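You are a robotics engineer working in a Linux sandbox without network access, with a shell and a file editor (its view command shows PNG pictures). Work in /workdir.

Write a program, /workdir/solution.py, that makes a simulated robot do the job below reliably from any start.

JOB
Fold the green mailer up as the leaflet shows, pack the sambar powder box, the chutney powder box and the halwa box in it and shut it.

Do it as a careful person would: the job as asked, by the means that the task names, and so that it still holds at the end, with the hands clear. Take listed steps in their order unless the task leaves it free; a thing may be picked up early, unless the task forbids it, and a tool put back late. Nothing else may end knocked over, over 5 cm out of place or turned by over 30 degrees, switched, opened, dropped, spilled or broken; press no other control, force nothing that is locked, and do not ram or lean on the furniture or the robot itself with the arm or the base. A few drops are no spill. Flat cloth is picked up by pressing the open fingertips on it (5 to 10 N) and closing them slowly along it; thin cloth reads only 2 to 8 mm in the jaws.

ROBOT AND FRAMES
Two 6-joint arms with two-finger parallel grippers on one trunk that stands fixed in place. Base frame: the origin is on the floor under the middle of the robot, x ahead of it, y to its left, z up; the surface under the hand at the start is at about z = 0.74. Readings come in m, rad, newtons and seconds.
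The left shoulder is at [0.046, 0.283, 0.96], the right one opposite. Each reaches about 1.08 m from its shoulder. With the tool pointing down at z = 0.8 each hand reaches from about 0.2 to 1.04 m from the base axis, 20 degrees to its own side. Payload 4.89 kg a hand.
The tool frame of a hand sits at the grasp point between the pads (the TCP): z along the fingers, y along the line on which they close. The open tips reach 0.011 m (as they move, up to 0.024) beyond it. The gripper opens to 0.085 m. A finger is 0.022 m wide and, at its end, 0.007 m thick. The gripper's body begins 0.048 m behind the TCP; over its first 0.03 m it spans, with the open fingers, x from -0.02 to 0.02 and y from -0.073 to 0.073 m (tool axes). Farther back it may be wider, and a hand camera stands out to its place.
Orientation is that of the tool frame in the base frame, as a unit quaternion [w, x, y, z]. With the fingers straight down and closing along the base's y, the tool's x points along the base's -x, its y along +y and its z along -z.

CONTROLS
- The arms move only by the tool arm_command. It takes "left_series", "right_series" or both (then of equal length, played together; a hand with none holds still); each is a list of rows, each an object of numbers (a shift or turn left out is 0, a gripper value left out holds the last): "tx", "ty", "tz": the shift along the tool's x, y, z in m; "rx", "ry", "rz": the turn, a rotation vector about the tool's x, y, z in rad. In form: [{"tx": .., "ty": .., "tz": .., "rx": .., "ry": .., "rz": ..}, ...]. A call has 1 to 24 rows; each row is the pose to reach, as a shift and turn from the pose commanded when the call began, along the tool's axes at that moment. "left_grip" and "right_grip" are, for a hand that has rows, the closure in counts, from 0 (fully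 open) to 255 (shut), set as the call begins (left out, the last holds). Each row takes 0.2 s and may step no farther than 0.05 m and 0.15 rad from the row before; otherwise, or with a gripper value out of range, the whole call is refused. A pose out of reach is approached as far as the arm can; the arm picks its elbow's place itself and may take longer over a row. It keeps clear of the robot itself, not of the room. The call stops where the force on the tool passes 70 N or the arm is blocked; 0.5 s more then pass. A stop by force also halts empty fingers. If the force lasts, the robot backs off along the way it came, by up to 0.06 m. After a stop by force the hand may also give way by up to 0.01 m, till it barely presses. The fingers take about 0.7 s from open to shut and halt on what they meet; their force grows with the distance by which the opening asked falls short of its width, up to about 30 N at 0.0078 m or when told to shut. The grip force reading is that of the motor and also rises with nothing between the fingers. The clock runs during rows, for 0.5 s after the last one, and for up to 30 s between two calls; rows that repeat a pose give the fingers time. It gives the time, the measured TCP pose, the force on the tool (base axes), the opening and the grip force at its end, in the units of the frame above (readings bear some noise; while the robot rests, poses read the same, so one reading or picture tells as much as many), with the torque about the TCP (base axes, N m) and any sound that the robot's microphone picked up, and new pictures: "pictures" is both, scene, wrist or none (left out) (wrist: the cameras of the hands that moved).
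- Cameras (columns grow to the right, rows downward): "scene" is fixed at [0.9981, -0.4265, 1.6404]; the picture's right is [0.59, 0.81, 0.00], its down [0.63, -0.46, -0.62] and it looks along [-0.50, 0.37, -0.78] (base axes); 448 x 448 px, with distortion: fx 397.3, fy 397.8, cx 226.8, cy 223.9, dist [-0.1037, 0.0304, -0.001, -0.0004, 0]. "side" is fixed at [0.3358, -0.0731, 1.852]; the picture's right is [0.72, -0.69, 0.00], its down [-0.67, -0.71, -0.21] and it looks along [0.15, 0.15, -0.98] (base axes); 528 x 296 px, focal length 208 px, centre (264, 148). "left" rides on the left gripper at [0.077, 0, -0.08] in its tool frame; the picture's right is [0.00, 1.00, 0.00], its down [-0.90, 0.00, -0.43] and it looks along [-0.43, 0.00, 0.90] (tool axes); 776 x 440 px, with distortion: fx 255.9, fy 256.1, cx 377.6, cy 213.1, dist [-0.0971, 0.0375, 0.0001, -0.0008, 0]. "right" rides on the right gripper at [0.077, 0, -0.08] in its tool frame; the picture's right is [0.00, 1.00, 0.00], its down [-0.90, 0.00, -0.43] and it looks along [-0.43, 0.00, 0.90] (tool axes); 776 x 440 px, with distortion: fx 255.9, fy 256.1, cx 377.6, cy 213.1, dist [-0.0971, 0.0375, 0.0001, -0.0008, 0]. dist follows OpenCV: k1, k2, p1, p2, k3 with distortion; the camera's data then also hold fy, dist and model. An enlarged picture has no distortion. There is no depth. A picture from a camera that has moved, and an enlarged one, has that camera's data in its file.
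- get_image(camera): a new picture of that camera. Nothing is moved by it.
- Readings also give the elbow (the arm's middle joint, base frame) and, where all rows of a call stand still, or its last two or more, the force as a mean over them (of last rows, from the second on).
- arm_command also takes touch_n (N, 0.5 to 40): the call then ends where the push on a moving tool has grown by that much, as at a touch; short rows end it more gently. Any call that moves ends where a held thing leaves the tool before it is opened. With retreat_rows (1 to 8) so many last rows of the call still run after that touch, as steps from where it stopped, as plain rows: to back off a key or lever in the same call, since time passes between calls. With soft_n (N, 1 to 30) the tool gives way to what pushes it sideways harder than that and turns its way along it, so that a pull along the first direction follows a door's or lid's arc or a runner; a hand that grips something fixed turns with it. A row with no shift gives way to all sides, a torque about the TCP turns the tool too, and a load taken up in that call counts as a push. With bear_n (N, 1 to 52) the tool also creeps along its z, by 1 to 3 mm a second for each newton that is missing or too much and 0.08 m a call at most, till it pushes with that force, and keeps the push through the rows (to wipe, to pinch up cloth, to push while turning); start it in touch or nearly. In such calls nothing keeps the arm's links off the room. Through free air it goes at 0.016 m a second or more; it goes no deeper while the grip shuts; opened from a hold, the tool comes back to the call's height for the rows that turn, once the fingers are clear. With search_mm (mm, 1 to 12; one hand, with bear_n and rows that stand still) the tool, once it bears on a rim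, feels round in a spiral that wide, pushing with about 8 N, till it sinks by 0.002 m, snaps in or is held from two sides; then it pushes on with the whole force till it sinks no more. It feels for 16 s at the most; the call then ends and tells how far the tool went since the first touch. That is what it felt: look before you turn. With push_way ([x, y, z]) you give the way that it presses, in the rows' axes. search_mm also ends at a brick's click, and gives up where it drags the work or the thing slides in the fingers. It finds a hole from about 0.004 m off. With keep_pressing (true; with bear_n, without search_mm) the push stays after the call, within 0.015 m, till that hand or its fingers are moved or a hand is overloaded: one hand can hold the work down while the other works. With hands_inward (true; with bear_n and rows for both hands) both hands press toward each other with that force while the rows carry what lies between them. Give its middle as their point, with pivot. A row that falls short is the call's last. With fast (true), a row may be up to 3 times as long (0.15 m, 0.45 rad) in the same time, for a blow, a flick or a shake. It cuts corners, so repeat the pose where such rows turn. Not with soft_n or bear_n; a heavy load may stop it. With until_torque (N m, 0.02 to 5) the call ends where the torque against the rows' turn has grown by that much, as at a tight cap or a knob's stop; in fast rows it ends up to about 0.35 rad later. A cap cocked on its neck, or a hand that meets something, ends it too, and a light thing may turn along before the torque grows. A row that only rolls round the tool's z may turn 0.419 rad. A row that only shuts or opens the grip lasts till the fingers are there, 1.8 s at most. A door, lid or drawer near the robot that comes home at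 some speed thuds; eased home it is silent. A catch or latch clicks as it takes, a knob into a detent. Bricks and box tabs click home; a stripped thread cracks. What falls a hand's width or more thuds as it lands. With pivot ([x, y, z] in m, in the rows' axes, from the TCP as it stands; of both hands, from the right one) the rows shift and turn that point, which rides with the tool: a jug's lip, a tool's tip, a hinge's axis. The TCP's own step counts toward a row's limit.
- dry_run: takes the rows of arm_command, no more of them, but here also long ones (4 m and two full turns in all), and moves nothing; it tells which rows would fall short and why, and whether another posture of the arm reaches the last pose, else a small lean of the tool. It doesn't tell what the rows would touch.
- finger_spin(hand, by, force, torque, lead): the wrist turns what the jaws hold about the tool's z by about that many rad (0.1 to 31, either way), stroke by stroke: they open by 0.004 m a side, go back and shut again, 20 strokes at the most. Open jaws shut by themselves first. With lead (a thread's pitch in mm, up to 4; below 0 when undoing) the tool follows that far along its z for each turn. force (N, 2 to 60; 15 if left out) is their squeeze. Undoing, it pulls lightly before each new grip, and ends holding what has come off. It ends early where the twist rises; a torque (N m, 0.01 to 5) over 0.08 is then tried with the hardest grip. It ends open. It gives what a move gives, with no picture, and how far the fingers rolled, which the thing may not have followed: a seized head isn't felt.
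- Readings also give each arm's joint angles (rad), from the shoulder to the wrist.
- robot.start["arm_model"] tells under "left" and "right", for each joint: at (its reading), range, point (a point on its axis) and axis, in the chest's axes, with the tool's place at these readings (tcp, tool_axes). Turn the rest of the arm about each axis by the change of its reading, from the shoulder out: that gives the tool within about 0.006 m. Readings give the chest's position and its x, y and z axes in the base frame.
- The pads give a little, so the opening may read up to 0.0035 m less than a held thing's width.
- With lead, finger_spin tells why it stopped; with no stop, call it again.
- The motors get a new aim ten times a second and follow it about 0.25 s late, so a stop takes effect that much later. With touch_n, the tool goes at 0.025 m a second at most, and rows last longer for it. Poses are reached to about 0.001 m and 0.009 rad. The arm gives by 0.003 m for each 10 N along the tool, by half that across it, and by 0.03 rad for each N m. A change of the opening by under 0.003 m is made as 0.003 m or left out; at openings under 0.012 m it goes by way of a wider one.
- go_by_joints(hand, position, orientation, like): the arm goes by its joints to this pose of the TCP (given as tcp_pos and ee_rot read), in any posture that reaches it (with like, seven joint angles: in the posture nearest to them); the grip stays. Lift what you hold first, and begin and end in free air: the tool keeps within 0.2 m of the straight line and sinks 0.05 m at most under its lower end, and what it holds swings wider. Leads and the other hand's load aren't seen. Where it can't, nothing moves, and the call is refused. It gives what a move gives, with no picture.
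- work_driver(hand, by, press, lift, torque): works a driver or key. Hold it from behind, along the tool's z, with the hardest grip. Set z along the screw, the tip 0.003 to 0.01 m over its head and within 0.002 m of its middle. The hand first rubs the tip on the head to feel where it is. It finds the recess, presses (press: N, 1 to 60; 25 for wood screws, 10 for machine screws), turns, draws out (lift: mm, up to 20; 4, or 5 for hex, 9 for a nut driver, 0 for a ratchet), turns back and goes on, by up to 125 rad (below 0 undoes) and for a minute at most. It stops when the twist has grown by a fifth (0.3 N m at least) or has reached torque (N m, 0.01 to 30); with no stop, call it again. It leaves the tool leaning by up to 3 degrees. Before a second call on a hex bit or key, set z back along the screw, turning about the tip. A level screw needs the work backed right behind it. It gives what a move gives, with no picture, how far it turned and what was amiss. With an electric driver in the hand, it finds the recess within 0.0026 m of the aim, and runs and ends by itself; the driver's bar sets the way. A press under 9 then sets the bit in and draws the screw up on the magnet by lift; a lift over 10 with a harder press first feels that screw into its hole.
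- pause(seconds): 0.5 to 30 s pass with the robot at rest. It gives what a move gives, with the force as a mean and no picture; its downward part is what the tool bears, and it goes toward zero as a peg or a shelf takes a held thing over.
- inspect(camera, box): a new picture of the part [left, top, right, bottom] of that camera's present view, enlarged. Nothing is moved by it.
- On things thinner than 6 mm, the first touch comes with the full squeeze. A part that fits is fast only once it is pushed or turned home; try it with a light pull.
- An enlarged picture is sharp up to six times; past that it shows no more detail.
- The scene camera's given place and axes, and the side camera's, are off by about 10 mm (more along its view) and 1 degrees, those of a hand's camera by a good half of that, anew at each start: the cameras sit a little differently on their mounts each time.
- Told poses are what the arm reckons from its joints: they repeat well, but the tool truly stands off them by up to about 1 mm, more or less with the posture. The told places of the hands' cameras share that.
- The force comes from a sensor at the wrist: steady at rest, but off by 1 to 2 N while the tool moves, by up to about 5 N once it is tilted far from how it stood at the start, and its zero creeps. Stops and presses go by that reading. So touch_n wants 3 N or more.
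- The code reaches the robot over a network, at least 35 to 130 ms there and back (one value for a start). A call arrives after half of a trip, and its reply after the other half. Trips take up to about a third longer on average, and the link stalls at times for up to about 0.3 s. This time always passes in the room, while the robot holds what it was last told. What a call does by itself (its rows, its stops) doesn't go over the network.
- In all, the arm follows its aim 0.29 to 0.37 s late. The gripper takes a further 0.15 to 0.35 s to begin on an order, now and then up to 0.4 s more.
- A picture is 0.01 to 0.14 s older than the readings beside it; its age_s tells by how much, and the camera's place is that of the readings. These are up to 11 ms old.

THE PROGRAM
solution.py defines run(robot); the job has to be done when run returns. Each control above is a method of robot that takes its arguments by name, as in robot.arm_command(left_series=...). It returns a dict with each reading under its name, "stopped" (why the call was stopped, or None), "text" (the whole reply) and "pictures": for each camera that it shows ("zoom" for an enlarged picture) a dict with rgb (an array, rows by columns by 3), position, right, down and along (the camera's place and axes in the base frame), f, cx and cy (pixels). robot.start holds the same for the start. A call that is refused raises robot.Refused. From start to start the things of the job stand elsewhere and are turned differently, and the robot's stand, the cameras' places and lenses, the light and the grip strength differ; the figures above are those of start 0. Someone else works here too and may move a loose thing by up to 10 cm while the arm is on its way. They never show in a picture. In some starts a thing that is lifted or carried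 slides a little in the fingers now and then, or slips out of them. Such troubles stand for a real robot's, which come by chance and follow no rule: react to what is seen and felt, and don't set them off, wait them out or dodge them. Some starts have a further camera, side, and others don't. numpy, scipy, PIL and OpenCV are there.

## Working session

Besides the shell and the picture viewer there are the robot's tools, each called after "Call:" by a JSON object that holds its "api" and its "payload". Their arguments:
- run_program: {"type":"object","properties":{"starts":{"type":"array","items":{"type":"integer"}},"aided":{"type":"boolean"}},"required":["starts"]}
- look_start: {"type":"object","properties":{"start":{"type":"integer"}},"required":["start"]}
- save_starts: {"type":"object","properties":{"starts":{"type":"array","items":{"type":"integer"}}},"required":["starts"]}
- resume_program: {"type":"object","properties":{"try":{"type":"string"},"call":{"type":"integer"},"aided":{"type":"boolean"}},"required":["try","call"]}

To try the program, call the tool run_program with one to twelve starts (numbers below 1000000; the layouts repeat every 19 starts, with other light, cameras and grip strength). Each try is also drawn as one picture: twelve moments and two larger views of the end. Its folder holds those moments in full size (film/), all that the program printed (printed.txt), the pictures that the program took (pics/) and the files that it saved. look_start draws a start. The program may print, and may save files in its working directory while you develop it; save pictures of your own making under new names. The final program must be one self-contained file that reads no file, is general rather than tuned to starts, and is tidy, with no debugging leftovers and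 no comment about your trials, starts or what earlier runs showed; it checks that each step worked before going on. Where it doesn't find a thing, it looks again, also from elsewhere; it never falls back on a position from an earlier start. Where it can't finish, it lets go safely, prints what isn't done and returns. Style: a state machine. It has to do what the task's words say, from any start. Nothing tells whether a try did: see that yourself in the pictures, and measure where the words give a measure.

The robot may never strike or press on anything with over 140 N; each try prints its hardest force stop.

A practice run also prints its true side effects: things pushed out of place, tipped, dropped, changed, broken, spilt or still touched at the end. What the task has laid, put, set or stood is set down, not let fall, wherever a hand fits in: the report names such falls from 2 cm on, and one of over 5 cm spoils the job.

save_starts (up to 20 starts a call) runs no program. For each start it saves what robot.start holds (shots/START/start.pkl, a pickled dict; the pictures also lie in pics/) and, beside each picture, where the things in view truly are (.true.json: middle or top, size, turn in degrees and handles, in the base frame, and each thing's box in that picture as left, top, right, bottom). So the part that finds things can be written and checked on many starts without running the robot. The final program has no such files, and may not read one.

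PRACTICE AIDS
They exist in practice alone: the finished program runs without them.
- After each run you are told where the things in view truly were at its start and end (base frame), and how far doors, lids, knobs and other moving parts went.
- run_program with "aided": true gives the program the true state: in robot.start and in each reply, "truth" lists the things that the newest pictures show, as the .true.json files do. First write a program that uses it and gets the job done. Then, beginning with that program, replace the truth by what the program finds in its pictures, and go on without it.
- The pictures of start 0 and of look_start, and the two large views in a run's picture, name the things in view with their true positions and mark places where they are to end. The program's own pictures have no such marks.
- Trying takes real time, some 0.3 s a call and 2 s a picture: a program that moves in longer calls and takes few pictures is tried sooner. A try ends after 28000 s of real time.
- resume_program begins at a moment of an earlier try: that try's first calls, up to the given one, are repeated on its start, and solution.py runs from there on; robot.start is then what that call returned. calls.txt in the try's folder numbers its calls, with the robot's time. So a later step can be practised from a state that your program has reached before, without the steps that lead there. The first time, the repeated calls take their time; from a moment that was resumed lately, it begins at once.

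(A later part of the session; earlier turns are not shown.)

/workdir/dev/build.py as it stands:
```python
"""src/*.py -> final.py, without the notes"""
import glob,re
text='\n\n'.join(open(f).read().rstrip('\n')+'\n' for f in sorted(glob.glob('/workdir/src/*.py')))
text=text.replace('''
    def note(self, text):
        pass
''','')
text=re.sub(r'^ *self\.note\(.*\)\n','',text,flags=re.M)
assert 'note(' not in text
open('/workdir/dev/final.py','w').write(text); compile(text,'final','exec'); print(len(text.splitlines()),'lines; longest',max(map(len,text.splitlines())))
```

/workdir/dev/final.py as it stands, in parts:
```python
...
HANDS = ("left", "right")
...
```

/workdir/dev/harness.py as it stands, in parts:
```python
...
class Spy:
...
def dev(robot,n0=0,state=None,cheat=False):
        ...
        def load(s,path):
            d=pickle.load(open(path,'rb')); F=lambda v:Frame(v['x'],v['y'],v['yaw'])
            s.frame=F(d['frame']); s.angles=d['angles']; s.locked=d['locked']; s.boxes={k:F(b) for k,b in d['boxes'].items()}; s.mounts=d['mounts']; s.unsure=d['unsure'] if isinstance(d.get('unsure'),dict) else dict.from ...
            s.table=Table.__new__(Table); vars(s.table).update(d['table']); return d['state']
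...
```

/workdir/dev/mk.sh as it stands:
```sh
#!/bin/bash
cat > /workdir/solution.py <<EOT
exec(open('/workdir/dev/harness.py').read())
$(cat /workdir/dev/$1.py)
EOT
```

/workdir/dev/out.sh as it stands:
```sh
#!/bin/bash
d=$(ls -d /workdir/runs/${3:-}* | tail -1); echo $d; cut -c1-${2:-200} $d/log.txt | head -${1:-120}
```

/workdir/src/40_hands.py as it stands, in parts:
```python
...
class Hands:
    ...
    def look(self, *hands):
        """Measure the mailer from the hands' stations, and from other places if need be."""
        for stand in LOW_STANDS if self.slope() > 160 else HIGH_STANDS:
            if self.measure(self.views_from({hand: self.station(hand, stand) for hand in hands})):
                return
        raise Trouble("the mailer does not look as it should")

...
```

Call:
{"api": "resume_program", "payload": {"try": "072_start306", "call": 287, "aided": true}}

```text
start 306: the program ran to its end; ended at 868 s after 198 calls; force stops 1, the hardest at 70 N; side effects: none; picture: runs/078_start306/film.png
truly, at the start (base frame, m): green mailer middle [0.497, -0.027, 0.741], turned -2.0 degrees; sambar powder box middle [0.336, 0.333, 0.75], turned -56.0 degrees; green mailer inside top [0.497, -0.023, 0.743], turned -2.0 degrees; chutney powder box middle [0.631, 0.344, 0.75], turned -142.0 degrees; halwa box middle [0.428, -0.35, 0.75], turned 19.0 degrees; green mailer right front ear middle [0.626, -0.122, 0.741], turned to -0.0 degrees (shut 90.0, open 0.0); green mailer tuck flap middle [0.507, 0.243, 0.741], turned to -0.0 degrees (shut 90.0, open 0.0); green mailer lid middle [0.504, 0.156, 0.741], turned to -0.0 degrees (shut 90.0, open 0.0); green mailer right outer wall middle [0.637, -0.031, 0.741], turned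 to -0.0 degrees (shut 90.0, open 0.0); green mailer right wall top middle [0.672, -0.033, 0.741], turned to 0.0 degrees (shut 90.0, open 0.0); green mailer front wall middle [0.494, -0.118, 0.741], turned to 0.0 degrees (shut 90.0, open 0.0); green mailer right inner wall middle [0.706, -0.034, 0.741], turned to 0.0 degrees (shut 90.0, open 0.0); green mailer left lid wing middle [0.383, 0.161, 0.741], turned to 0.0 degrees (shut 90.0, open 0.0); green mailer right lid wing middle [0.624, 0.152, 0.741], turned to 0.0 degrees (shut 90.0, open 0.0); green mailer back wall middle [0.5, 0.066, 0.741], turned to -0.0 degrees (shut 90.0, open 0.0); leaflet middle [0.878, 0.008, 0.873], turned -83.0 degrees
truly, at the end (base frame, m): green mailer middle [0.471, -0.002, 0.741], turned -92.0 degrees; green mailer inside top [0.475, -0.002, 0.743], turned -92.0 degrees; halwa box middle [0.474, -0.001, 0.753], turned -2.0 degrees; green mailer right wall top middle [0.468, -0.107, 0.804], turned to 92.3 degrees (shut 90.0, open 0.0); green mailer left wall top middle [0.474, 0.104, 0.804], turned to 93.5 degrees (shut 90.0, open 0.0); green mailer right front ear middle [0.434, -0.106, 0.772], turned to 89.5 degrees (shut 90.0, open 0.0); green mailer right lid wing middle [0.468, -0.096, 0.779], turned to 95.7 degrees (shut 90.0, open 0.0); green mailer left lid wing middle [0.475, 0.093, 0.779], turned to 94.7 degrees (shut 90.0, open 0.0); green mailer right outer wall middle [0.468, -0.11, 0.773], turned to 89.6 degrees (shut 90.0, open 0.0); green mailer right inner wall middle [0.468, -0.103, 0.773], turned to 87.0 degrees (shut 90.0, open 0.0); green mailer lid middle [0.471, -0.002, 0.802], turned to 91.1 degrees (shut 90.0, open 0.0); green mailer left outer wall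 middle [0.475, 0.107, 0.773], turned to 89.6 degrees (shut 90.0, open 0.0); green mailer left inner wall middle [0.474, 0.1, 0.773], turned to 85.9 degrees (shut 90.0, open 0.0); green mailer right back ear middle [0.501, -0.108, 0.771], turned to 89.5 degrees (shut 90.0, open 0.0); green mailer front wall middle [0.41, 0.0, 0.773], turned to 89.2 degrees (shut 90.0, open 0.0); green mailer tuck flap middle [0.413, 0.0, 0.772], turned to 88.5 degrees (shut 90.0, open 0.0)
truly, parts that move: green mailer right front ear turns from 90 (shut) to 0 (open) degrees: -0 at the start, -23.6 to 153 on the way, 89.5 at the end; green mailer tuck flap turns from 90 (shut) to 0 (open) degrees: -0 at the start, -0 to 109.5 on the way, 88.5 at the end; green mailer lid turns from 90 (shut) to 0 (open) degrees: -0 at the start, -5.2 to 91.1 on the way, 91.1 at the end; green mailer right outer wall turns from 90 (shut) to 0 (open) degrees: -0 at the start, -0 to 90.3 on the way, 89.6 at the end; green mailer right wall top turns from 90 (shut) to 0 (open) degrees: 0 at the start, -0.1 to 94.2 on the way, 92.3 at the end; green mailer front wall turns from 90 (shut) to 0 (open) degrees: 0 at the start, 0 to 145 on the way, 89.2 at the end; green mailer right inner wall turns from 90 (shut) to 0 (open) degrees: 0 at the start, 0 to 111.3 on the way, 87 at the end; green mailer left lid wing turns from 90 (shut) to 0 (open) degrees: 0 at the start, 0 to 160.9 on the way, 94.7 at the end
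```

```bash
cd /workdir && cp dev/good_072.py solution.py; bash dev/out.sh 200 220
```

```text
/workdir/runs/078_start306
[291] look2  q0.88 0.470 0.000 -90 err[0.8 0.9] -0.1 front=90? LFE=91(88) tuck=24 back=87? lid=11 LBE=90
== sides at call 291, 519 s
== ears at call 291, 519 s
[294] pinched 2.9 | L[ 0.2  1.3 -0.5] R[-0.3 -0.9 -0.3] | d[ 0.9 -0.4] 0.0 t0 | back=88 front=90 lid=10 RI=86 RO=90 RT=93 tuck=23
[297] look1  q0.93 0.469 -0.001 -91 err[-0.2  0.4] 0.5 front=90 LFE=90(88) tuck=24 back=87(88) lid=12(10) LBE=90?
[299] straightened | L[ 0.9 -0.9 -0.1] R[-0.7 -0.2  1.3] | d[1.5 1. ] -0.7 t0 | back=85 front=90 lid=-5 RI=86 RO=90 RT=93 tuck=23
[306] look2  q0.89 0.469 -0.000 -91 err[0.4 0.7] 0.3 front=90? LFE=90(88) tuck=24 back=86? lid=3 LBE=90
== sides at call 306, 547 s
== ears at call 306, 547 s
[309] pinched 2.9 | L[-0.3  1.  -0.4] R[-0.2 -1.   0.3] | d[0.9 0.3] -0.1 t0 | back=88 front=90 RI=86 RO=90 RT=93
[312] look1  q0.90 0.469 -0.001 -91 err[-0.1  0.4] 0.2 front=90 LFE=90 tuck=24? back=86 lid=3 LBE=89
[316] level again -0.4 | L[-0.3  0.3 -1.5] R[ 0.7 -0.5  0.1] | d[1.3 0.1] -0.3 t0 | front=90 LI=8 LO=27 LT=9 RI=86 RO=90 RT=93
[317] steep | L[-1.6  1.  -0.2] R[ 0.1 -0.8  0.5] | d[ 1.2 -0.2] -0.0 t0 | front=90 LI=7 LO=70 LT=8 RI=86 RO=90 RT=93
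[318] upright | L[-1.4  1.2  0.2] R[ 0.  -1.1  0. ] | d[0.8 0.1] 0.0 t0 | front=90 LI=6 LO=90 LT=6 RI=86 RO=90 RT=93
[321] wiped | L[-0.6  0.7  3.2] R[-0.6 -0.8 -0.1] | d[1.1 0.3] -0.0 t0 | front=90 LI=36 LO=90 LT=100 RI=86 RO=90 RT=93
  ~~ call 326 heard: click, click
[330] pressed, gap 9.6 z 5.8 squeeze 9.3 | L[ 0.  -1.5 45.6] R[-3.3  0.9 -0.4] | d[0.4 0.6] -0.2 t0 | front=90 LI=86 LO=90 LT=95 RI=87 RO=90 RT=93
[332] rolled | L[-0.5  1.6 -0.3] R[-0.3 -0.2  0.2] | d[0.5 0.1] -0.1 t1 | front=90
[338] look2  q0.86 0.469 -0.001 -91 err[-0.1  0.5] 0.2 tuck=25(23) lid=1
== sides at call 338, 594 s
== ears at call 338, 594 s
== pack at call 338, 594 s
    sambar [-404.2  -37.6   10. ] 1 t0 chutney [-408.7  152.4   10. ] 1 t0 halwa [409.6 -22.6  10. ] 1 t0
[341] sambar seen [0. 0.] -1.0 contrast 0.72 | L[-0.9  1.1  0.2] R[-0.2 -2.9 -1.2] | d[-0.1  0.5] 0.2 t0 | lid=2 tuck=23
[345] sambar seen [0. 0.] -0.5 contrast 0.54 | L[-0.3  1.5  0. ] R[ 0.2 -2.8 -1.2] | d[-0.   0.5] 0.2 t0 | lid=2 tuck=23
[346] gripped 52.1 lean 15.0 | L[-0.6  1.4  0.8] R[-0.  -2.8 -1. ] | d[-0.   0.5] 0.2 t0 | lid=2 tuck=23
[349] sambar seen [0.6 0.6] 0.0 contrast 0.64 | L[-1.1  0.9 -0.6] R[ 0.1 -3.3 -1. ] | d[0.1 0.4] 0.1 t0 | back=89 front=90 lid=2 tuck=23
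[352] down [-38.7   3.4  12.1] | L[-0.1  0.8  0.1] R[-0.  -2.8 -0.9] | d[ 0. -0.] -0.0 t0 | back=89 front=90 lid=2
[359] look2  q0.87 0.469 -0.001 -91 err[-0.   0.3] 0.3 tuck=25(23) lid=1
== pack at call 359, 619 s
[363] tray [('sambar', array([-38.4,   2.2]), 0)] set() | L[ 0.4  0.7 -0.7] R[-0.6 -3.  -0.8] | d[-0.   0.3] 0.3 t0 | lid=2 tuck=23
    sambar [-37.8   2.2  13. ] 0 t0 chutney [-408.7  152.3   10. ] 1 t0 halwa [409.7 -22.4  10. ] 1 t0
[366] chutney seen [-0.   0.6] 1.0 contrast 0.71 | L[-0.8  0.7 -0.1] R[-0.4 -2.5 -0.9] | d[-0.1  0. ] 0.3 t0 | front=90 lid=2 tuck=23
[370] chutney seen [-0.4 -0.4] 0.5 contrast 0.56 | L[-1.  -0.   0.5] R[-0.3 -2.2 -1.1] | d[-0.1  0. ] 0.3 t0 | front=90 lid=2 tuck=23
[371] gripped 49.9 lean 15.0 | L[-0.6  1.   0.4] R[-0.5 -2.5 -1. ] | d[-0.1  0. ] 0.3 t0 | front=90 lid=2 tuck=23
[374] chutney seen [0.6 0.6] 0.5 contrast 0.62 | L[-0.9  0.9 -0.2] R[ 0.3 -2.3 -1. ] | d[0.2 0.2] 0.1 t0 | back=89 front=90 lid=2 tuck=23
[377] down [37.6  3.  13. ] | L[-0.9  1.3  0.9] R[-0.2 -3.2 -0.7] | d[0.2 0.3] 0.2 t0 | back=89 front=90 lid=2
[384] look2  q0.87 0.469 -0.001 -91 err[0.2 0.3] 0.3 tuck=25(23) lid=1
== pack at call 384, 654 s
[388] tray [('chutney', array([36.6, -0.9]), 0), ('sambar', array([-38. ,   2.2]), 0)] set() | L[0.2 0.4 0.2] R[-0.3 -2.8 -1.3] | d[0.2 0.3] 0.3 t0 | lid=2 tuck=23
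    sambar [-37.8   2.   13. ] 0 t0 chutney [38.2  2.4 13. ] 0 t0 halwa [409.8 -22.7  10. ] 1 t0
[395] look2  q0.86 0.469 -0.001 -91 err[0.2 0.3] 0.3 tuck=25(23) lid=1
== pack at call 395, 676 s
[399] tray [('chutney', array([54. ,  1.1]), 3), ('sambar', array([-57.5,   2.9]), 0)] set() | L[-0.2  1.2 -0.1] R[-0.5 -2.5 -0.9] | d[0.2 0.3] 0.3 t0 | lid=2 tuck=23
    sambar [-56.8   1.7  13. ] 0 t0 chutney [56.2  3.8 13. ] 2 t0 halwa [409.8 -22.5  10. ] 1 t0
[402] halwa seen [-0.   1.4] 0.5 contrast 0.69 | L[-0.   0.5  0. ] R[-0.9 -1.9  0.6] | d[0.4 0.4] 0.3 t0 | lid=2 tuck=23
[406] halwa seen [0. 0.] 0.0 contrast 0.55 | L[-0.4  0.6  0. ] R[-0.8 -1.5  1.5] | d[0.3 0.3] 0.3 t0 | lid=2 tuck=23
[407] gripped 49.9 lean 15.0 | L[-0.3  0.9  0. ] R[-0.4 -0.9  0.7] | d[0.3 0.3] 0.3 t0 | lid=2 tuck=23
[410] halwa seen [ 0.6 -0.6] -0.5 contrast 0.66 | L[-0.3  1.1  0.4] R[-0.4 -1.8 -0.6] | d[0.4 0.2] 0.2 t0 | back=89 front=90 lid=2 tuck=23
[413] down [-0.6  3.5 25.5] | L[-0.3  0.8  0. ] R[-0.6 -2.3  0.6] | d[0.2 0.3] 0.2 t0 | back=89 front=90 lid=2
[420] look2  q0.88 0.469 -0.001 -91 err[0.2 0.5] 0.3 tuck=25(23) lid=1
== pack at call 420, 709 s
[424] tray [('chutney', array([53.4,  1.1]), 3), ('halwa', array([-1.1,  4. ]), 0), ('sambar', array([-58.1,   2.8]), 0)] set() | L[-0.1  0.6 -0.1] R[-0.4 -2.9 -1.1] | d[0.2 0.5] 0.3 t0 | lid=2 tuck=23
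    sambar [-57.8   1.8  13. ] -1 t0 chutney [56.2  4.  13. ] 2 t0 halwa [-0.8  3.9 13. ] 0 t0
== wings at call 424, 720 s
[427] pinched 2.9 | L[-1.3 -0.   0.7] R[ 0.2 -2.7 -1.1] | d[0.3 0.6] -0.2 t0 | back=89 front=90 lid=2
[430] look1  q0.87 0.469 0.000 -92 err[1.7 0.7] 0.3 tuck=25? lid=1
[433] wing over | L[-0.5  1.2  0.5] R[ 1.4 -5.8 -3.8] | d[-0.3  1.4] 0.3 t0 | front=90 RW=162
[440] look2  q0.87 0.469 -0.001 -91 err[0.2 0.9] 0.3 tuck=25(23) lid=-0 RW=96
== wings at call 440, 752 s
[443] pinched 2.9 | L[-0.   0.8  0. ] R[-0.5 -1.9  0.2] | d[0.6 0.3] 0.1 t0 | back=89 front=90 RW=96
[446] look1  q0.89 0.469 -0.002 -92 err[-1.  0.] 0.4 tuck=25? lid=-0 RW=95
[449] wing over | L[ 1.1 -0.4 -0.2] R[ 0.1 -1.2 -0.1] | d[1.4 1.1] -0.7 t0 | front=90 LW=161
[456] look2  q0.90 0.469 -0.001 -92 err[0.2 1.1] 0.1 tuck=25(23) lid=-0 RW=96 LW=95
== wings at call 456, 783 s
== shut at call 456, 783 s
[457] on the tuck | L[-1.2  0.6  5. ] R[ 0.3 -2.9 -1.1] | d[0.1 1. ] 0.1 t0 | back=89 front=90 LW=95 RW=96 tuck=27
[459] tuck over | L[ 0.4 -1.3  3.9] R[-0.1 -3.3 -1. ] | d[0. 1.] 0.2 t0 | back=89 front=90 LW=95 lid=2 RW=96 tuck=110
[464] look2  q0.88 0.469 -0.001 -92 err[0.3 0.9] 0.2 tuck=64 lid=1 RW=96 LW=95
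== shut at call 464, 804 s
[466] astride | L[0.1 1.4 0.6] R[ 1.  -2.6 -2.8] | d[0.2 1. ] 0.1 t0 | back=89 LW=95 lid=2 RW=96 tuck=64
[467] held in | L[-1.7  0.3  2.4] R[ 0.8 -2.8 -2.9] | d[0.3 2.2] 0.0 t0 | back=91 front=90 LW=95 lid=54 RW=96 tuck=109
[468] entered | L[-0.2  3.   3.2] R[ 0.8 -3.1 -2.8] | d[0.1 2.6] 0.2 t0 | back=91 front=90 LW=95 lid=64 RW=96 tuck=104
[471] lowered | L[-0.2  0.1  2. ] R[ 1.1 -3.3 -3. ] | d[0.7 2. ] -0.0 t0 | back=91 front=89 LW=95 lid=91 RW=96 tuck=89
[476] look2  q0.65 0.469 -0.001 -92 err[0.6 1.8] 0.1 tuck=90? lid=88? RW=97 LW=95
== shut at call 476, 833 s
[479] pressed to 61.3 | L[-1.2  0.9  0.9] R[ 1.  -3.9 -3.1] | d[0.9 1.7] -0.1 t0 | back=91 front=89 LW=95 lid=91 RW=96 tuck=88
[484] look2  q0.63 0.470 -0.001 -92 err[0.1 1.4] 0.4 tuck=84? lid=88? RW=98(96) LW=96
== shut at call 484, 859 s
The mailer is folded, packed and shut.
```

```bash
cd /workdir && cat > dev/t8.py <<'EOF'
@guarded
def run(robot):
    R,j=dev(robot,287)
    j.load('/workdir/runs/077_start306/state252.pkl')
    j.look(*HANDS); j.stop=('pack',); j.tries['lid']=3
    note=j.note
    def n(t):
        note(t)
        if t=='recover': j.tries['lid']=0
    j.note=n
    j.run('sides')
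EOF
bash dev/mk.sh t8
```

```text
(no output)
```

Call:
{"api": "resume_program", "payload": {"try": "072_start306", "call": 287, "aided": true}}

```text
start 306: the program ran to its end; ended at 646 s after 83 calls; force stops 0; side effects: none; picture: runs/079_start306/film.png
truly, at the start (base frame, m): green mailer middle [0.497, -0.027, 0.741], turned -2.0 degrees; sambar powder box middle [0.336, 0.333, 0.75], turned -56.0 degrees; green mailer inside top [0.497, -0.023, 0.743], turned -2.0 degrees; chutney powder box middle [0.631, 0.344, 0.75], turned -142.0 degrees; halwa box middle [0.428, -0.35, 0.75], turned 19.0 degrees; green mailer right front ear middle [0.626, -0.122, 0.741], turned to -0.0 degrees (shut 90.0, open 0.0); green mailer tuck flap middle [0.507, 0.243, 0.741], turned to -0.0 degrees (shut 90.0, open 0.0); green mailer lid middle [0.504, 0.156, 0.741], turned to -0.0 degrees (shut 90.0, open 0.0); green mailer right outer wall middle [0.637, -0.031, 0.741], turned to -0.0 degrees (shut 90.0, open 0.0); green mailer right wall top middle [0.672, -0.033, 0.741], turned to 0.0 degrees (shut 90.0, open 0.0); green mailer front wall middle [0.494, -0.118, 0.741], turned to 0.0 degrees (shut 90.0, open 0.0); green mailer right inner wall middle [0.706, -0.034, 0.741], turned to 0.0 degrees (shut 90.0, open 0.0); green mailer left lid wing middle [0.383, 0.161, 0.741], turned to 0.0 degrees (shut 90.0, open 0.0); green mailer right lid wing middle [0.624, 0.152, 0.741], turned to 0.0 degrees (shut 90.0, open 0.0); green mailer back wall middle [0.5, 0.066, 0.741], turned to -0.0 degrees (shut 90.0, open 0.0); leaflet middle [0.878, 0.008, 0.873], turned -83.0 degrees
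truly, at the end (base frame, m): green mailer middle [0.469, -0.003, 0.741], turned -91.0 degrees; sambar powder box middle [0.439, 0.404, 0.75], turned 0.0 degrees; green mailer inside top [0.473, -0.003, 0.743], turned -91.0 degrees; chutney powder box middle [0.629, 0.405, 0.75], turned 180.0 degrees; halwa box middle [0.439, -0.41, 0.75], turned 0.0 degrees; green mailer tuck flap middle [0.516, -0.004, 0.948], turned to 22.9 degrees (shut 90.0, open 0.0); green mailer right lid wing middle [0.526, -0.124, 0.864], turned to 0.2 degrees (shut 90.0, open 0.0); green mailer left lid wing middle [0.532, 0.116, 0.864], turned to 0.3 degrees (shut 90.0, open 0.0); green mailer right wall top middle [0.467, -0.108, 0.804], turned to 92.6 degrees (shut 90.0, open 0.0); green mailer lid middle [0.529, -0.004, 0.863], turned to 2.1 degrees (shut 90.0, open 0.0); green mailer left wall top middle [0.472, 0.103, 0.804], turned to 93.4 degrees (shut 90.0, open 0.0); green mailer left front ear middle [0.438, 0.103, 0.772], turned to 89.5 degrees (shut 90.0, open 0.0); green mailer right outer wall middle [0.467, -0.111, 0.773], turned to 89.6 degrees (shut 90.0, open 0.0); green mailer right inner wall middle [0.467, -0.104, 0.773], turned to 86.8 degrees (shut 90.0, open 0.0); green mailer left outer wall middle [0.472, 0.106, 0.773], turned to 89.6 degrees (shut 90.0, open 0.0); green mailer left inner wall middle [0.472, 0.099, 0.773], turned to 85.9 degrees (shut 90.0, open 0.0)
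truly, parts that move: green mailer right front ear turns from 90 (shut) to 0 (open) degrees: -0 at the start, -0 to -0 on the way, -0 at the end; green mailer tuck flap turns from 90 (shut) to 0 (open) degrees: -0 at the start, -0 to 22.9 on the way, 22.9 at the end; green mailer lid turns from 90 (shut) to 0 (open) degrees: -0 at the start, -5 to 10.1 on the way, 2.1 at the end; green mailer right outer wall turns from 90 (shut) to 0 (open) degrees: -0 at the start, -0 to 89.6 on the way, 89.6 at the end; green mailer right wall top turns from 90 (shut) to 0 (open) degrees: 0 at the start, 0 to 93.1 on the way, 92.6 at the end; green mailer front wall turns from 90 (shut) to 0 (open) degrees: 0 at the start, 0 to 91.2 on the way, 90 at the end; green mailer right inner wall turns from 90 (shut) to 0 (open) degrees: 0 at the start, 0 to 86.8 on the way, 86.8 at the end; green mailer left lid wing turns from 90 (shut) to 0 (open) degrees: 0 at the start, 0 to 0.3 on the way, 0.3 at the end
```

```bash
cd /workdir && cp dev/good_072.py solution.py; bash dev/out.sh 200 200
```

```text
/workdir/runs/079_start306
[291] look2  q0.89 0.470 0.000 -91 err[0.7 0.5] 0.3 front=90 LFE=90(88) tuck=24 back=87? lid=11 LBE=90
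== sides at call 291, 519 s
== ears at call 291, 519 s
[294] pinched 2.9 | L[0.1 0.6 0.2] R[-0.2 -0.4  0.3] | d[ 0.8 -0.4] 0.2 t0 | back=88 front=90 lid=10 RI=86 RO=90 RT=93 tuck=23
[297] look1  q0.91 0.469 -0.001 -91 err[-0.1  0.4] 0.4 front=90 LFE=90 tuck=24 back=87(88) lid=12(10) LBE=89
[301] level again -0.1 | L[ 0.1  0.5 -1.2] R[ 0.4 -0.8  0.5] | d[ 0.9 -0.3] -0.3 t0 | back=88 front=90 LI=8 LO=26 LT=9 RI=86 RO=90 RT=93
[302] steep | L[-23.3   5.4   6.1] R[17.5 -4.6  5.5] | d[ 8.1 -0.1] -1.7 t2 | back=88 front=91 LI=10 LO=60 LT=9 RI=86 RO=90 RT=93
While rolling the side walls: the left flap is caught on something
[302] recover | L[-23.3   5.4   6.1] R[17.5 -4.6  5.5] | d[ 8.1 -0.1] -1.7 t2 | back=88 front=91 LI=10 LO=60 LT=9 RI=86 RO=90 RT=93
[310] look2  q0.91 0.469 -0.001 -91 err[0.4 0.9] -0.3 front=91? LFE=90(88) tuck=24 back=87? lid=12(10) LBE=90 LO=26?
== sides at call 310, 546 s
== ears at call 310, 546 s
[313] pinched 2.9 | L[ 0.2  1.2 -0.5] R[-0.7 -0.7  0.1] | d[0.7 0.1] -0.3 t0 | back=88 front=91 LO=26 lid=10 RI=86 RO=90 RT=93 tuck=23
[316] look1  q0.92 0.469 -0.002 -91 err[-0.3 -0.1] 0.3 front=90 LFE=90(88) tuck=24 back=87 lid=12(10) LBE=90 LO=25
[318] straightened | L[0.4 0.  0.2] R[-1.1  0.5  1.2] | d[1.5 1.3] -1.0 t0 | back=85 front=90 lid=-5 RI=87 RO=90 RT=93 tuck=23
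[325] look2  q0.88 0.469 -0.002 -91 err[0.6 0.3] 0.2 front=90? LFE=90(88) tuck=24 back=86? lid=3(1) LBE=90 LO=26?
== sides at call 325, 575 s
== ears at call 325, 575 s
[328] pinched 2.9 | L[-0.3  0.7  0.2] R[-0.7 -1.   0.2] | d[0.7 0.4] 0.0 t0 | back=88 front=90 LO=26 RI=87 RO=90 RT=93 tuck=23
[331] look1  q0.91 0.469 -0.003 -91 err[-0.1  0.4] 0.2 front=90 LFE=90 tuck=24 back=86 lid=3(2) LBE=89 LO=25
[335] level again 0.3 | L[ 0.2  0.5 -1.1] R[ 0.2 -0.9  0. ] | d[0.7 0.9] -0.1 t0 | back=88 front=90 LO=35 RI=87 RO=90 RT=93
[336] steep | L[-1.4  0.9 -0.4] R[ 0.5 -0.9 -0.3] | d[0.8 0.8] -0.1 t0 | back=88 front=90 LI=5 LO=72 LT=6 RI=87 RO=90 RT=93
[337] upright | L[-1.8  0.6 -0.3] R[ 0.7 -0.4 -0.4] | d[0.9 1. ] -0.3 t0 | back=88 front=90 LI=5 LO=90 LT=6 RI=87 RO=90 RT=93
[340] wiped | L[-0.   1.2  3.1] R[ 0.  -0.3 -0.3] | d[0.9 1.2] -0.3 t0 | back=88 front=90 LI=36 LO=90 LT=100 RI=87 RO=90 RT=93
  ~~ call 357 heard: click, click
[362] pressed, gap 9.6 z 6.1 squeeze 9.3 | L[ 0.6 -0.2 43.7] R[-2.7  0.3 -0.2] | d[0.8 0.3] -0.3 t0 | front=90 LI=86 LO=90 LT=95 RI=87 RO=90 RT=93
[364] rolled | L[-0.2  1.6 -0.5] R[-1.1 -0.8 -0.1] | d[0.8 0.6] -0.1 t0 | front=90
[370] look2  q0.87 0.469 -0.002 -92 err[0.2 0.5] 0.2 tuck=25(23) lid=1
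== sides at call 370, 646 s
== ears at call 370, 646 s
== pack at call 370, 646 s
EXIT
```

```bash
cd /workdir && python dev/smoke.py && cp dev/final.py solution.py && cp dev/final.py dev/cand_080.py && wc -l solution.py && diff dev/good_072.py solution.py; python -m pyflakes solution.py 2>&1 | head
```

```text
1662 lines; longest 132
The mailer is folded, packed and shut.
427 calls 623 s
The mailer is folded, packed and shut. | The mailer is folded, packed and shut. | The mailer is folded, packed and shut. | The mailer is folded, packed and shut. | The mailer is folded, packed and shut. | The mailer is folded, packed and shut. | 1662 solution.py
703a704,708
> def drawn_back(pose, by):
>     """A pose moved back along its fingers."""
>     return pose[0] - by * pose[1][:, 2], pose[1]
> 
> 
1033,1035d1037
<         def drawn_back(pose, by):
<             return pose[0] - by * pose[1][:, 2], pose[1]
< 
1055a1058,1072
>     def straighten_lid(self, hand, last):
>         """Bend back a lid that leans over the tray, so that the side flap gets past its wing."""
>         axes = self.sideways(hand, 54, -28)
>         corner = leading_corner(axes, np.array([0.0, 1.0, 0.0]))
> 
>         def before(angle):
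>             point = on_panel({**self.angles, "lid": angle}, "lid", SIDES[hand] * 85.0, LID_Y + 72.0, CARD)[0]
>             return self.pose(point, axes, corner)
> 
>         poses = [before(angle) for angle in span(self.angle("lid") + 14, last, 7)]
>         self.expect({"lid": 0.0})
>         self.follow(hand, self.over(hand, drawn_back(poses[0], 0.09), 170.0) + poses, 0.0)
>         self.arms.rest(DWELL)
>         self.follow(hand, [poses[0], drawn_back(poses[0], 0.09)])
> 
1086a1104,1105
>         if self.push(hand) @ inward > 10.0:
>             raise Trouble(f"the {hand} flap is caught on something")
1155a1175,1182
>     def roll_side(self, hand, grip):
>         if self.angle(f"{hand} top") + self.angle(f"{hand} inner") > 35:
>             self.regain_flap(hand)
>         else:
>             self.raise_flap(hand, grip)
>             self.wipe_flap(hand)
>         self.latch_flap(hand)
> 
1383,1385d1409
<         def drawn_back(pose, by):
<             return pose[0] - by * pose[1][:, 2], pose[1]
< 
1458c1482
<     "sides": ("rolling the side walls", 8),
---
>     "sides": ("rolling the side walls", 11),
1579,1580c1603,1605
<                 if self.angle(f"{hand} top") + self.angle(f"{hand} inner") > 35:
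<                     self.regain_flap(hand)
---
>                 if self.locked and self.slope() > 94.5 and self.tries["lid"] < 3:
>                     self.straighten_lid(hand, -12.0 - 8.0 * self.tries["lid"])
>                     self.tries["lid"] += 1
1582,1584c1607
<                     self.raise_flap(hand, grip)
<                     self.wipe_flap(hand)
<                 self.latch_flap(hand)
---
>                     self.roll_side(hand, grip)
python3.13: No module named pyflakes
```

Call:
{"api": "run_program", "payload": {"starts": [400,401,402,403,404,405,406,407,408,409,410,411], "aided": false}}

```text
start 400: the program ran to its end; ended at 826 s after 417 calls; force stops 0; side effects: none; picture: runs/080_start400/film.png
truly, at the start (base frame, m): green mailer middle [0.42, -0.126, 0.741], turned -93.0 degrees; sambar powder box middle [0.406, 0.243, 0.75], turned -102.0 degrees; green mailer inside top [0.424, -0.126, 0.743], turned -93.0 degrees; chutney powder box middle [0.568, 0.171, 0.75], turned -31.0 degrees; halwa box middle [0.538, -0.467, 0.75], turned -25.0 degrees; green mailer left back ear middle [0.518, 0.001, 0.741], turned to 0.0 degrees (shut 90.0, open 0.0); green mailer left lid wing middle [0.61, -0.015, 0.741], turned to 0.0 degrees (shut 90.0, open 0.0); green mailer left inner wall middle [0.431, 0.083, 0.741], turned to 0.0 degrees (shut 90.0, open 0.0); leaflet middle [0.877, -0.206, 0.873], turned -105.0 degrees; green mailer left wall top middle [0.429, 0.049, 0.741], turned to 0.0 degrees (shut 90.0, open 0.0); green mailer right lid wing middle [0.597, -0.256, 0.741], turned to 0.0 degrees (shut 90.0, open 0.0); green mailer left outer wall middle [0.428, 0.014, 0.741], turned to -0.0 degrees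 (shut 90.0, open 0.0); green mailer tuck flap middle [0.689, -0.14, 0.741], turned to -0.0 degrees (shut 90.0, open 0.0); green mailer right back ear middle [0.504, -0.262, 0.741], turned to 0.0 degrees (shut 90.0, open 0.0); green mailer back wall middle [0.512, -0.13, 0.741], turned to -0.0 degrees (shut 90.0, open 0.0); green mailer left front ear middle [0.337, 0.011, 0.741], turned to -0.0 degrees (shut 90.0, open 0.0)
truly, at the end (base frame, m): green mailer middle [0.464, 0.0, 0.741], turned -90.0 degrees; sambar powder box middle [0.466, 0.053, 0.753], turned 1.0 degrees; green mailer inside top [0.468, 0.0, 0.743], turned -90.0 degrees; chutney powder box middle [0.466, -0.057, 0.753], turned 2.0 degrees; halwa box middle [0.468, 0.0, 0.753], turned 0.0 degrees; green mailer right wall top middle [0.463, -0.105, 0.804], turned to 93.2 degrees (shut 90.0, open 0.0); green mailer left wall top middle [0.464, 0.105, 0.804], turned to 93.2 degrees (shut 90.0, open 0.0); green mailer right front ear middle [0.429, -0.105, 0.772], turned to 89.5 degrees (shut 90.0, open 0.0); green mailer right lid wing middle [0.463, -0.095, 0.779], turned to 95.8 degrees (shut 90.0, open 0.0); green mailer left lid wing middle [0.465, 0.095, 0.779], turned to 96.0 degrees (shut 90.0, open 0.0); green mailer right outer wall middle [0.463, -0.109, 0.773], turned to 89.6 degrees (shut 90.0, open 0.0); green mailer right inner wall middle [0.463, -0.101, 0.773], turned to 86.1 degrees (shut 90.0, open 0.0); green mailer lid middle [0.464, 0.0, 0.802], turned to 91.1 degrees (shut 90.0, open 0.0); green mailer left outer wall middle [0.464, 0.109, 0.773], turned to 89.6 degrees (shut 90.0, open 0.0); green mailer left inner wall middle [0.464, 0.101, 0.773], turned to 86.1 degrees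 (shut 90.0, open 0.0); green mailer right back ear middle [0.496, -0.105, 0.771], turned to 89.5 degrees (shut 90.0, open 0.0)
truly, parts that move: green mailer left back ear turns from 90 (shut) to 0 (open) degrees: 0 at the start, -28 to 150 on the way, 89.5 at the end; green mailer left lid wing turns from 90 (shut) to 0 (open) degrees: 0 at the start, 0 to 163.1 on the way, 96 at the end; green mailer left inner wall turns from 90 (shut) to 0 (open) degrees: 0 at the start, 0 to 109.3 on the way, 86.1 at the end; green mailer left wall top turns from 90 (shut) to 0 (open) degrees: 0 at the start, -0.1 to 99.5 on the way, 93.2 at the end; green mailer right lid wing turns from 90 (shut) to 0 (open) degrees: 0 at the start, 0 to 162.8 on the way, 95.8 at the end; green mailer left outer wall turns from 90 (shut) to 0 (open) degrees: -0 at the start, -0.1 to 90.4 on the way, 89.6 at the end; green mailer tuck flap turns from 90 (shut) to 0 (open) degrees: -0 at the start, -0 to 109.3 on the way, 88.5 at the end; green mailer right back ear turns from 90 (shut) to 0 (open) degrees: 0 at the start, -11.8 to 148.5 on the way, 89.5 at the end
The mailer is folded, packed and shut.

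start 401: the program ran to its end; ended at 835 s after 426 calls; force stops 0; side effects: none; picture: runs/080_start401/film.png
truly, at the start (base frame, m): green mailer middle [0.497, -0.027, 0.741], turned -2.0 degrees; sambar powder box middle [0.336, 0.333, 0.75], turned -56.0 degrees; green mailer inside top [0.497, -0.023, 0.743], turned -2.0 degrees; chutney powder box middle [0.631, 0.344, 0.75], turned -142.0 degrees; halwa box middle [0.428, -0.35, 0.75], turned 19.0 degrees; green mailer tuck flap middle [0.507, 0.243, 0.741], turned to -0.0 degrees (shut 90.0, open 0.0); green mailer lid middle [0.504, 0.156, 0.741], turned to -0.0 degrees (shut 90.0, open 0.0); green mailer front wall middle [0.494, -0.118, 0.741], turned to 0.0 degrees (shut 90.0, open 0.0); green mailer right lid wing middle [0.624, 0.152, 0.741], turned to 0.0 degrees (shut 90.0, open 0.0); green mailer right front ear middle [0.626, -0.122, 0.741], turned to -0.0 degrees (shut 90.0, open 0.0); green mailer right outer wall middle [0.637, -0.031, 0.741], turned to -0.0 degrees (shut 90.0, open 0.0); green mailer left lid wing middle [0.383, 0.161, 0.741], turned to 0.0 degrees (shut 90.0, open 0.0); green mailer back wall middle [0.5, 0.066, 0.741], turned to -0.0 degrees (shut 90.0, open 0.0); green mailer right wall top middle [0.672, -0.033, 0.741], turned to 0.0 degrees (shut 90.0, open 0.0); green mailer right back ear middle [0.632, 0.059, 0.741], turned to 0.0 degrees (shut 90.0, open 0.0); green mailer left front ear middle [0.362, -0.113, 0.741], turned to -0.0 degrees (shut 90.0, open 0.0)
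truly, at the end (base frame, m): green mailer middle [0.473, 0.0, 0.741], turned -91.0 degrees; green mailer inside top [0.477, 0.0, 0.743], turned -91.0 degrees; halwa box middle [0.478, 0.0, 0.753], turned 0.0 degrees; green mailer right wall top middle [0.472, -0.105, 0.804], turned to 92.6 degrees (shut 90.0, open 0.0); green mailer left wall top middle [0.475, 0.105, 0.804], turned to 93.7 degrees (shut 90.0, open 0.0); green mailer left front ear middle [0.441, 0.105, 0.772], turned to 89.5 degrees (shut 90.0, open 0.0); green mailer right front ear middle [0.438, -0.105, 0.772], turned to 89.5 degrees (shut 90.0, open 0.0); green mailer right lid wing middle [0.473, -0.095, 0.779], turned to 94.0 degrees (shut 90.0, open 0.0); green mailer left lid wing middle [0.475, 0.094, 0.779], turned to 97.7 degrees (shut 90.0, open 0.0); green mailer right outer wall middle [0.472, -0.109, 0.773], turned to 89.6 degrees (shut 90.0, open 0.0); green mailer left outer wall middle [0.475, 0.108, 0.773], turned to 89.6 degrees (shut 90.0, open 0.0); green mailer right inner wall middle [0.472, -0.101, 0.773], turned to 86.7 degrees (shut 90.0, open 0.0); green mailer lid middle [0.474, 0.0, 0.802], turned to 91.0 degrees (shut 90.0, open 0.0); green mailer left inner wall middle [0.475, 0.101, 0.773], turned to 85.6 degrees (shut 90.0, open 0.0); green mailer right back ear middle [0.505, -0.106, 0.771], turned to 89.5 degrees (shut 90.0, open 0.0); green mailer left back ear middle [0.507, 0.105, 0.771], turned to 89.5 degrees (shut 90.0, open 0.0)
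truly, parts that move: green mailer tuck flap turns from 90 (shut) to 0 (open) degrees: -0 at the start, -0 to 109.9 on the way, 88.6 at the end; green mailer lid turns from 90 (shut) to 0 (open) degrees: -0 at the start, -3 to 91 on the way, 91 at the end; green mailer front wall turns from 90 (shut) to 0 (open) degrees: 0 at the start, 0 to 145.6 on the way, 89.2 at the end; green mailer right lid wing turns from 90 (shut) to 0 (open) degrees: 0 at the start, 0 to 159.7 on the way, 94 at the end; green mailer right front ear turns from 90 (shut) to 0 (open) degrees: -0 at the start, -25.4 to 153 on the way, 89.5 at the end; green mailer right outer wall turns from 90 (shut) to 0 (open) degrees: -0 at the start, -0 to 90.3 on the way, 89.6 at the end; green mailer left lid wing turns from 90 (shut) to 0 (open) degrees: 0 at the start, 0 to 165.7 on the way, 97.7 at the end; green mailer back wall turns from 90 (shut) to 0 (open) degrees: -0 at the start, -0.1 to 149.2 on the way, 91.2 at the end
The mailer is folded, packed and shut.

start 402: the program ran to its end; ended at 873 s after 448 calls; force stops 0; side effects: none; picture: runs/080_start402/film.png
truly, at the start (base frame, m): green mailer middle [0.471, 0.149, 0.741], turned 165.0 degrees; sambar powder box middle [0.472, 0.345, 0.75], turned 138.0 degrees; green mailer inside top [0.47, 0.146, 0.743], turned 165.0 degrees; chutney powder box middle [0.641, 0.326, 0.75], turned -23.0 degrees; halwa box middle [0.325, -0.225, 0.75], turned 158.0 degrees; green mailer right front ear middle [0.367, 0.271, 0.741], turned to -0.0 degrees (shut 90.0, open 0.0); green mailer front wall middle [0.494, 0.238, 0.741], turned to 0.0 degrees (shut 90.0, open 0.0); green mailer left back ear middle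 [0.575, 0.028, 0.741], turned to 0.0 degrees (shut 90.0, open 0.0); green mailer left lid wing middle [0.54, -0.059, 0.741], turned to 0.0 degrees (shut 90.0, open 0.0); green mailer left outer wall middle [0.606, 0.113, 0.741], turned to -0.0 degrees (shut 90.0, open 0.0); green mailer back wall middle [0.447, 0.06, 0.741], turned to -0.0 degrees (shut 90.0, open 0.0); green mailer lid middle [0.424, -0.027, 0.741], turned to -0.0 degrees (shut 90.0, open 0.0); green mailer left wall top middle [0.64, 0.104, 0.741], turned to 0.0 degrees (shut 90.0, open 0.0); green mailer left inner wall middle [0.673, 0.096, 0.741], turned to 0.0 degrees (shut 90.0, open 0.0); green mailer right outer wall middle [0.336, 0.186, 0.741], turned to -0.0 degrees (shut 90.0, open 0.0); green mailer right wall top middle [0.302, 0.195, 0.741], turned to -0.0 degrees (shut 90.0, open 0.0)
truly, at the end (base frame, m): green mailer middle [0.466, 0.001, 0.741], turned -90.0 degrees; sambar powder box middle [0.472, 0.059, 0.753], turned 175.0 degrees; green mailer inside top [0.47, 0.001, 0.743], turned -90.0 degrees; chutney powder box middle [0.473, -0.056, 0.753], turned 6.0 degrees; halwa box middle [0.468, 0.002, 0.753], turned -180.0 degrees; green mailer right wall top middle [0.467, -0.105, 0.804], turned to 92.3 degrees (shut 90.0, open 0.0); green mailer left wall top middle [0.466, 0.106, 0.804], turned to 92.9 degrees (shut 90.0, open 0.0); green mailer right front ear middle [0.433, -0.104, 0.772], turned to 89.5 degrees (shut 90.0, open 0.0); green mailer right lid wing middle [0.467, -0.094, 0.779], turned to 95.4 degrees (shut 90.0, open 0.0); green mailer left front ear middle [0.432, 0.106, 0.772], turned to 89.5 degrees (shut 90.0, open 0.0); green mailer left lid wing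 middle [0.467, 0.095, 0.779], turned to 95.5 degrees (shut 90.0, open 0.0); green mailer right outer wall middle [0.467, -0.108, 0.773], turned to 89.6 degrees (shut 90.0, open 0.0); green mailer right inner wall middle [0.467, -0.101, 0.773], turned to 87.0 degrees (shut 90.0, open 0.0); green mailer lid middle [0.467, 0.001, 0.802], turned to 91.1 degrees (shut 90.0, open 0.0); green mailer left outer wall middle [0.466, 0.109, 0.773], turned to 89.6 degrees (shut 90.0, open 0.0); green mailer left inner wall middle [0.466, 0.102, 0.773], turned to 86.5 degrees (shut 90.0, open 0.0)
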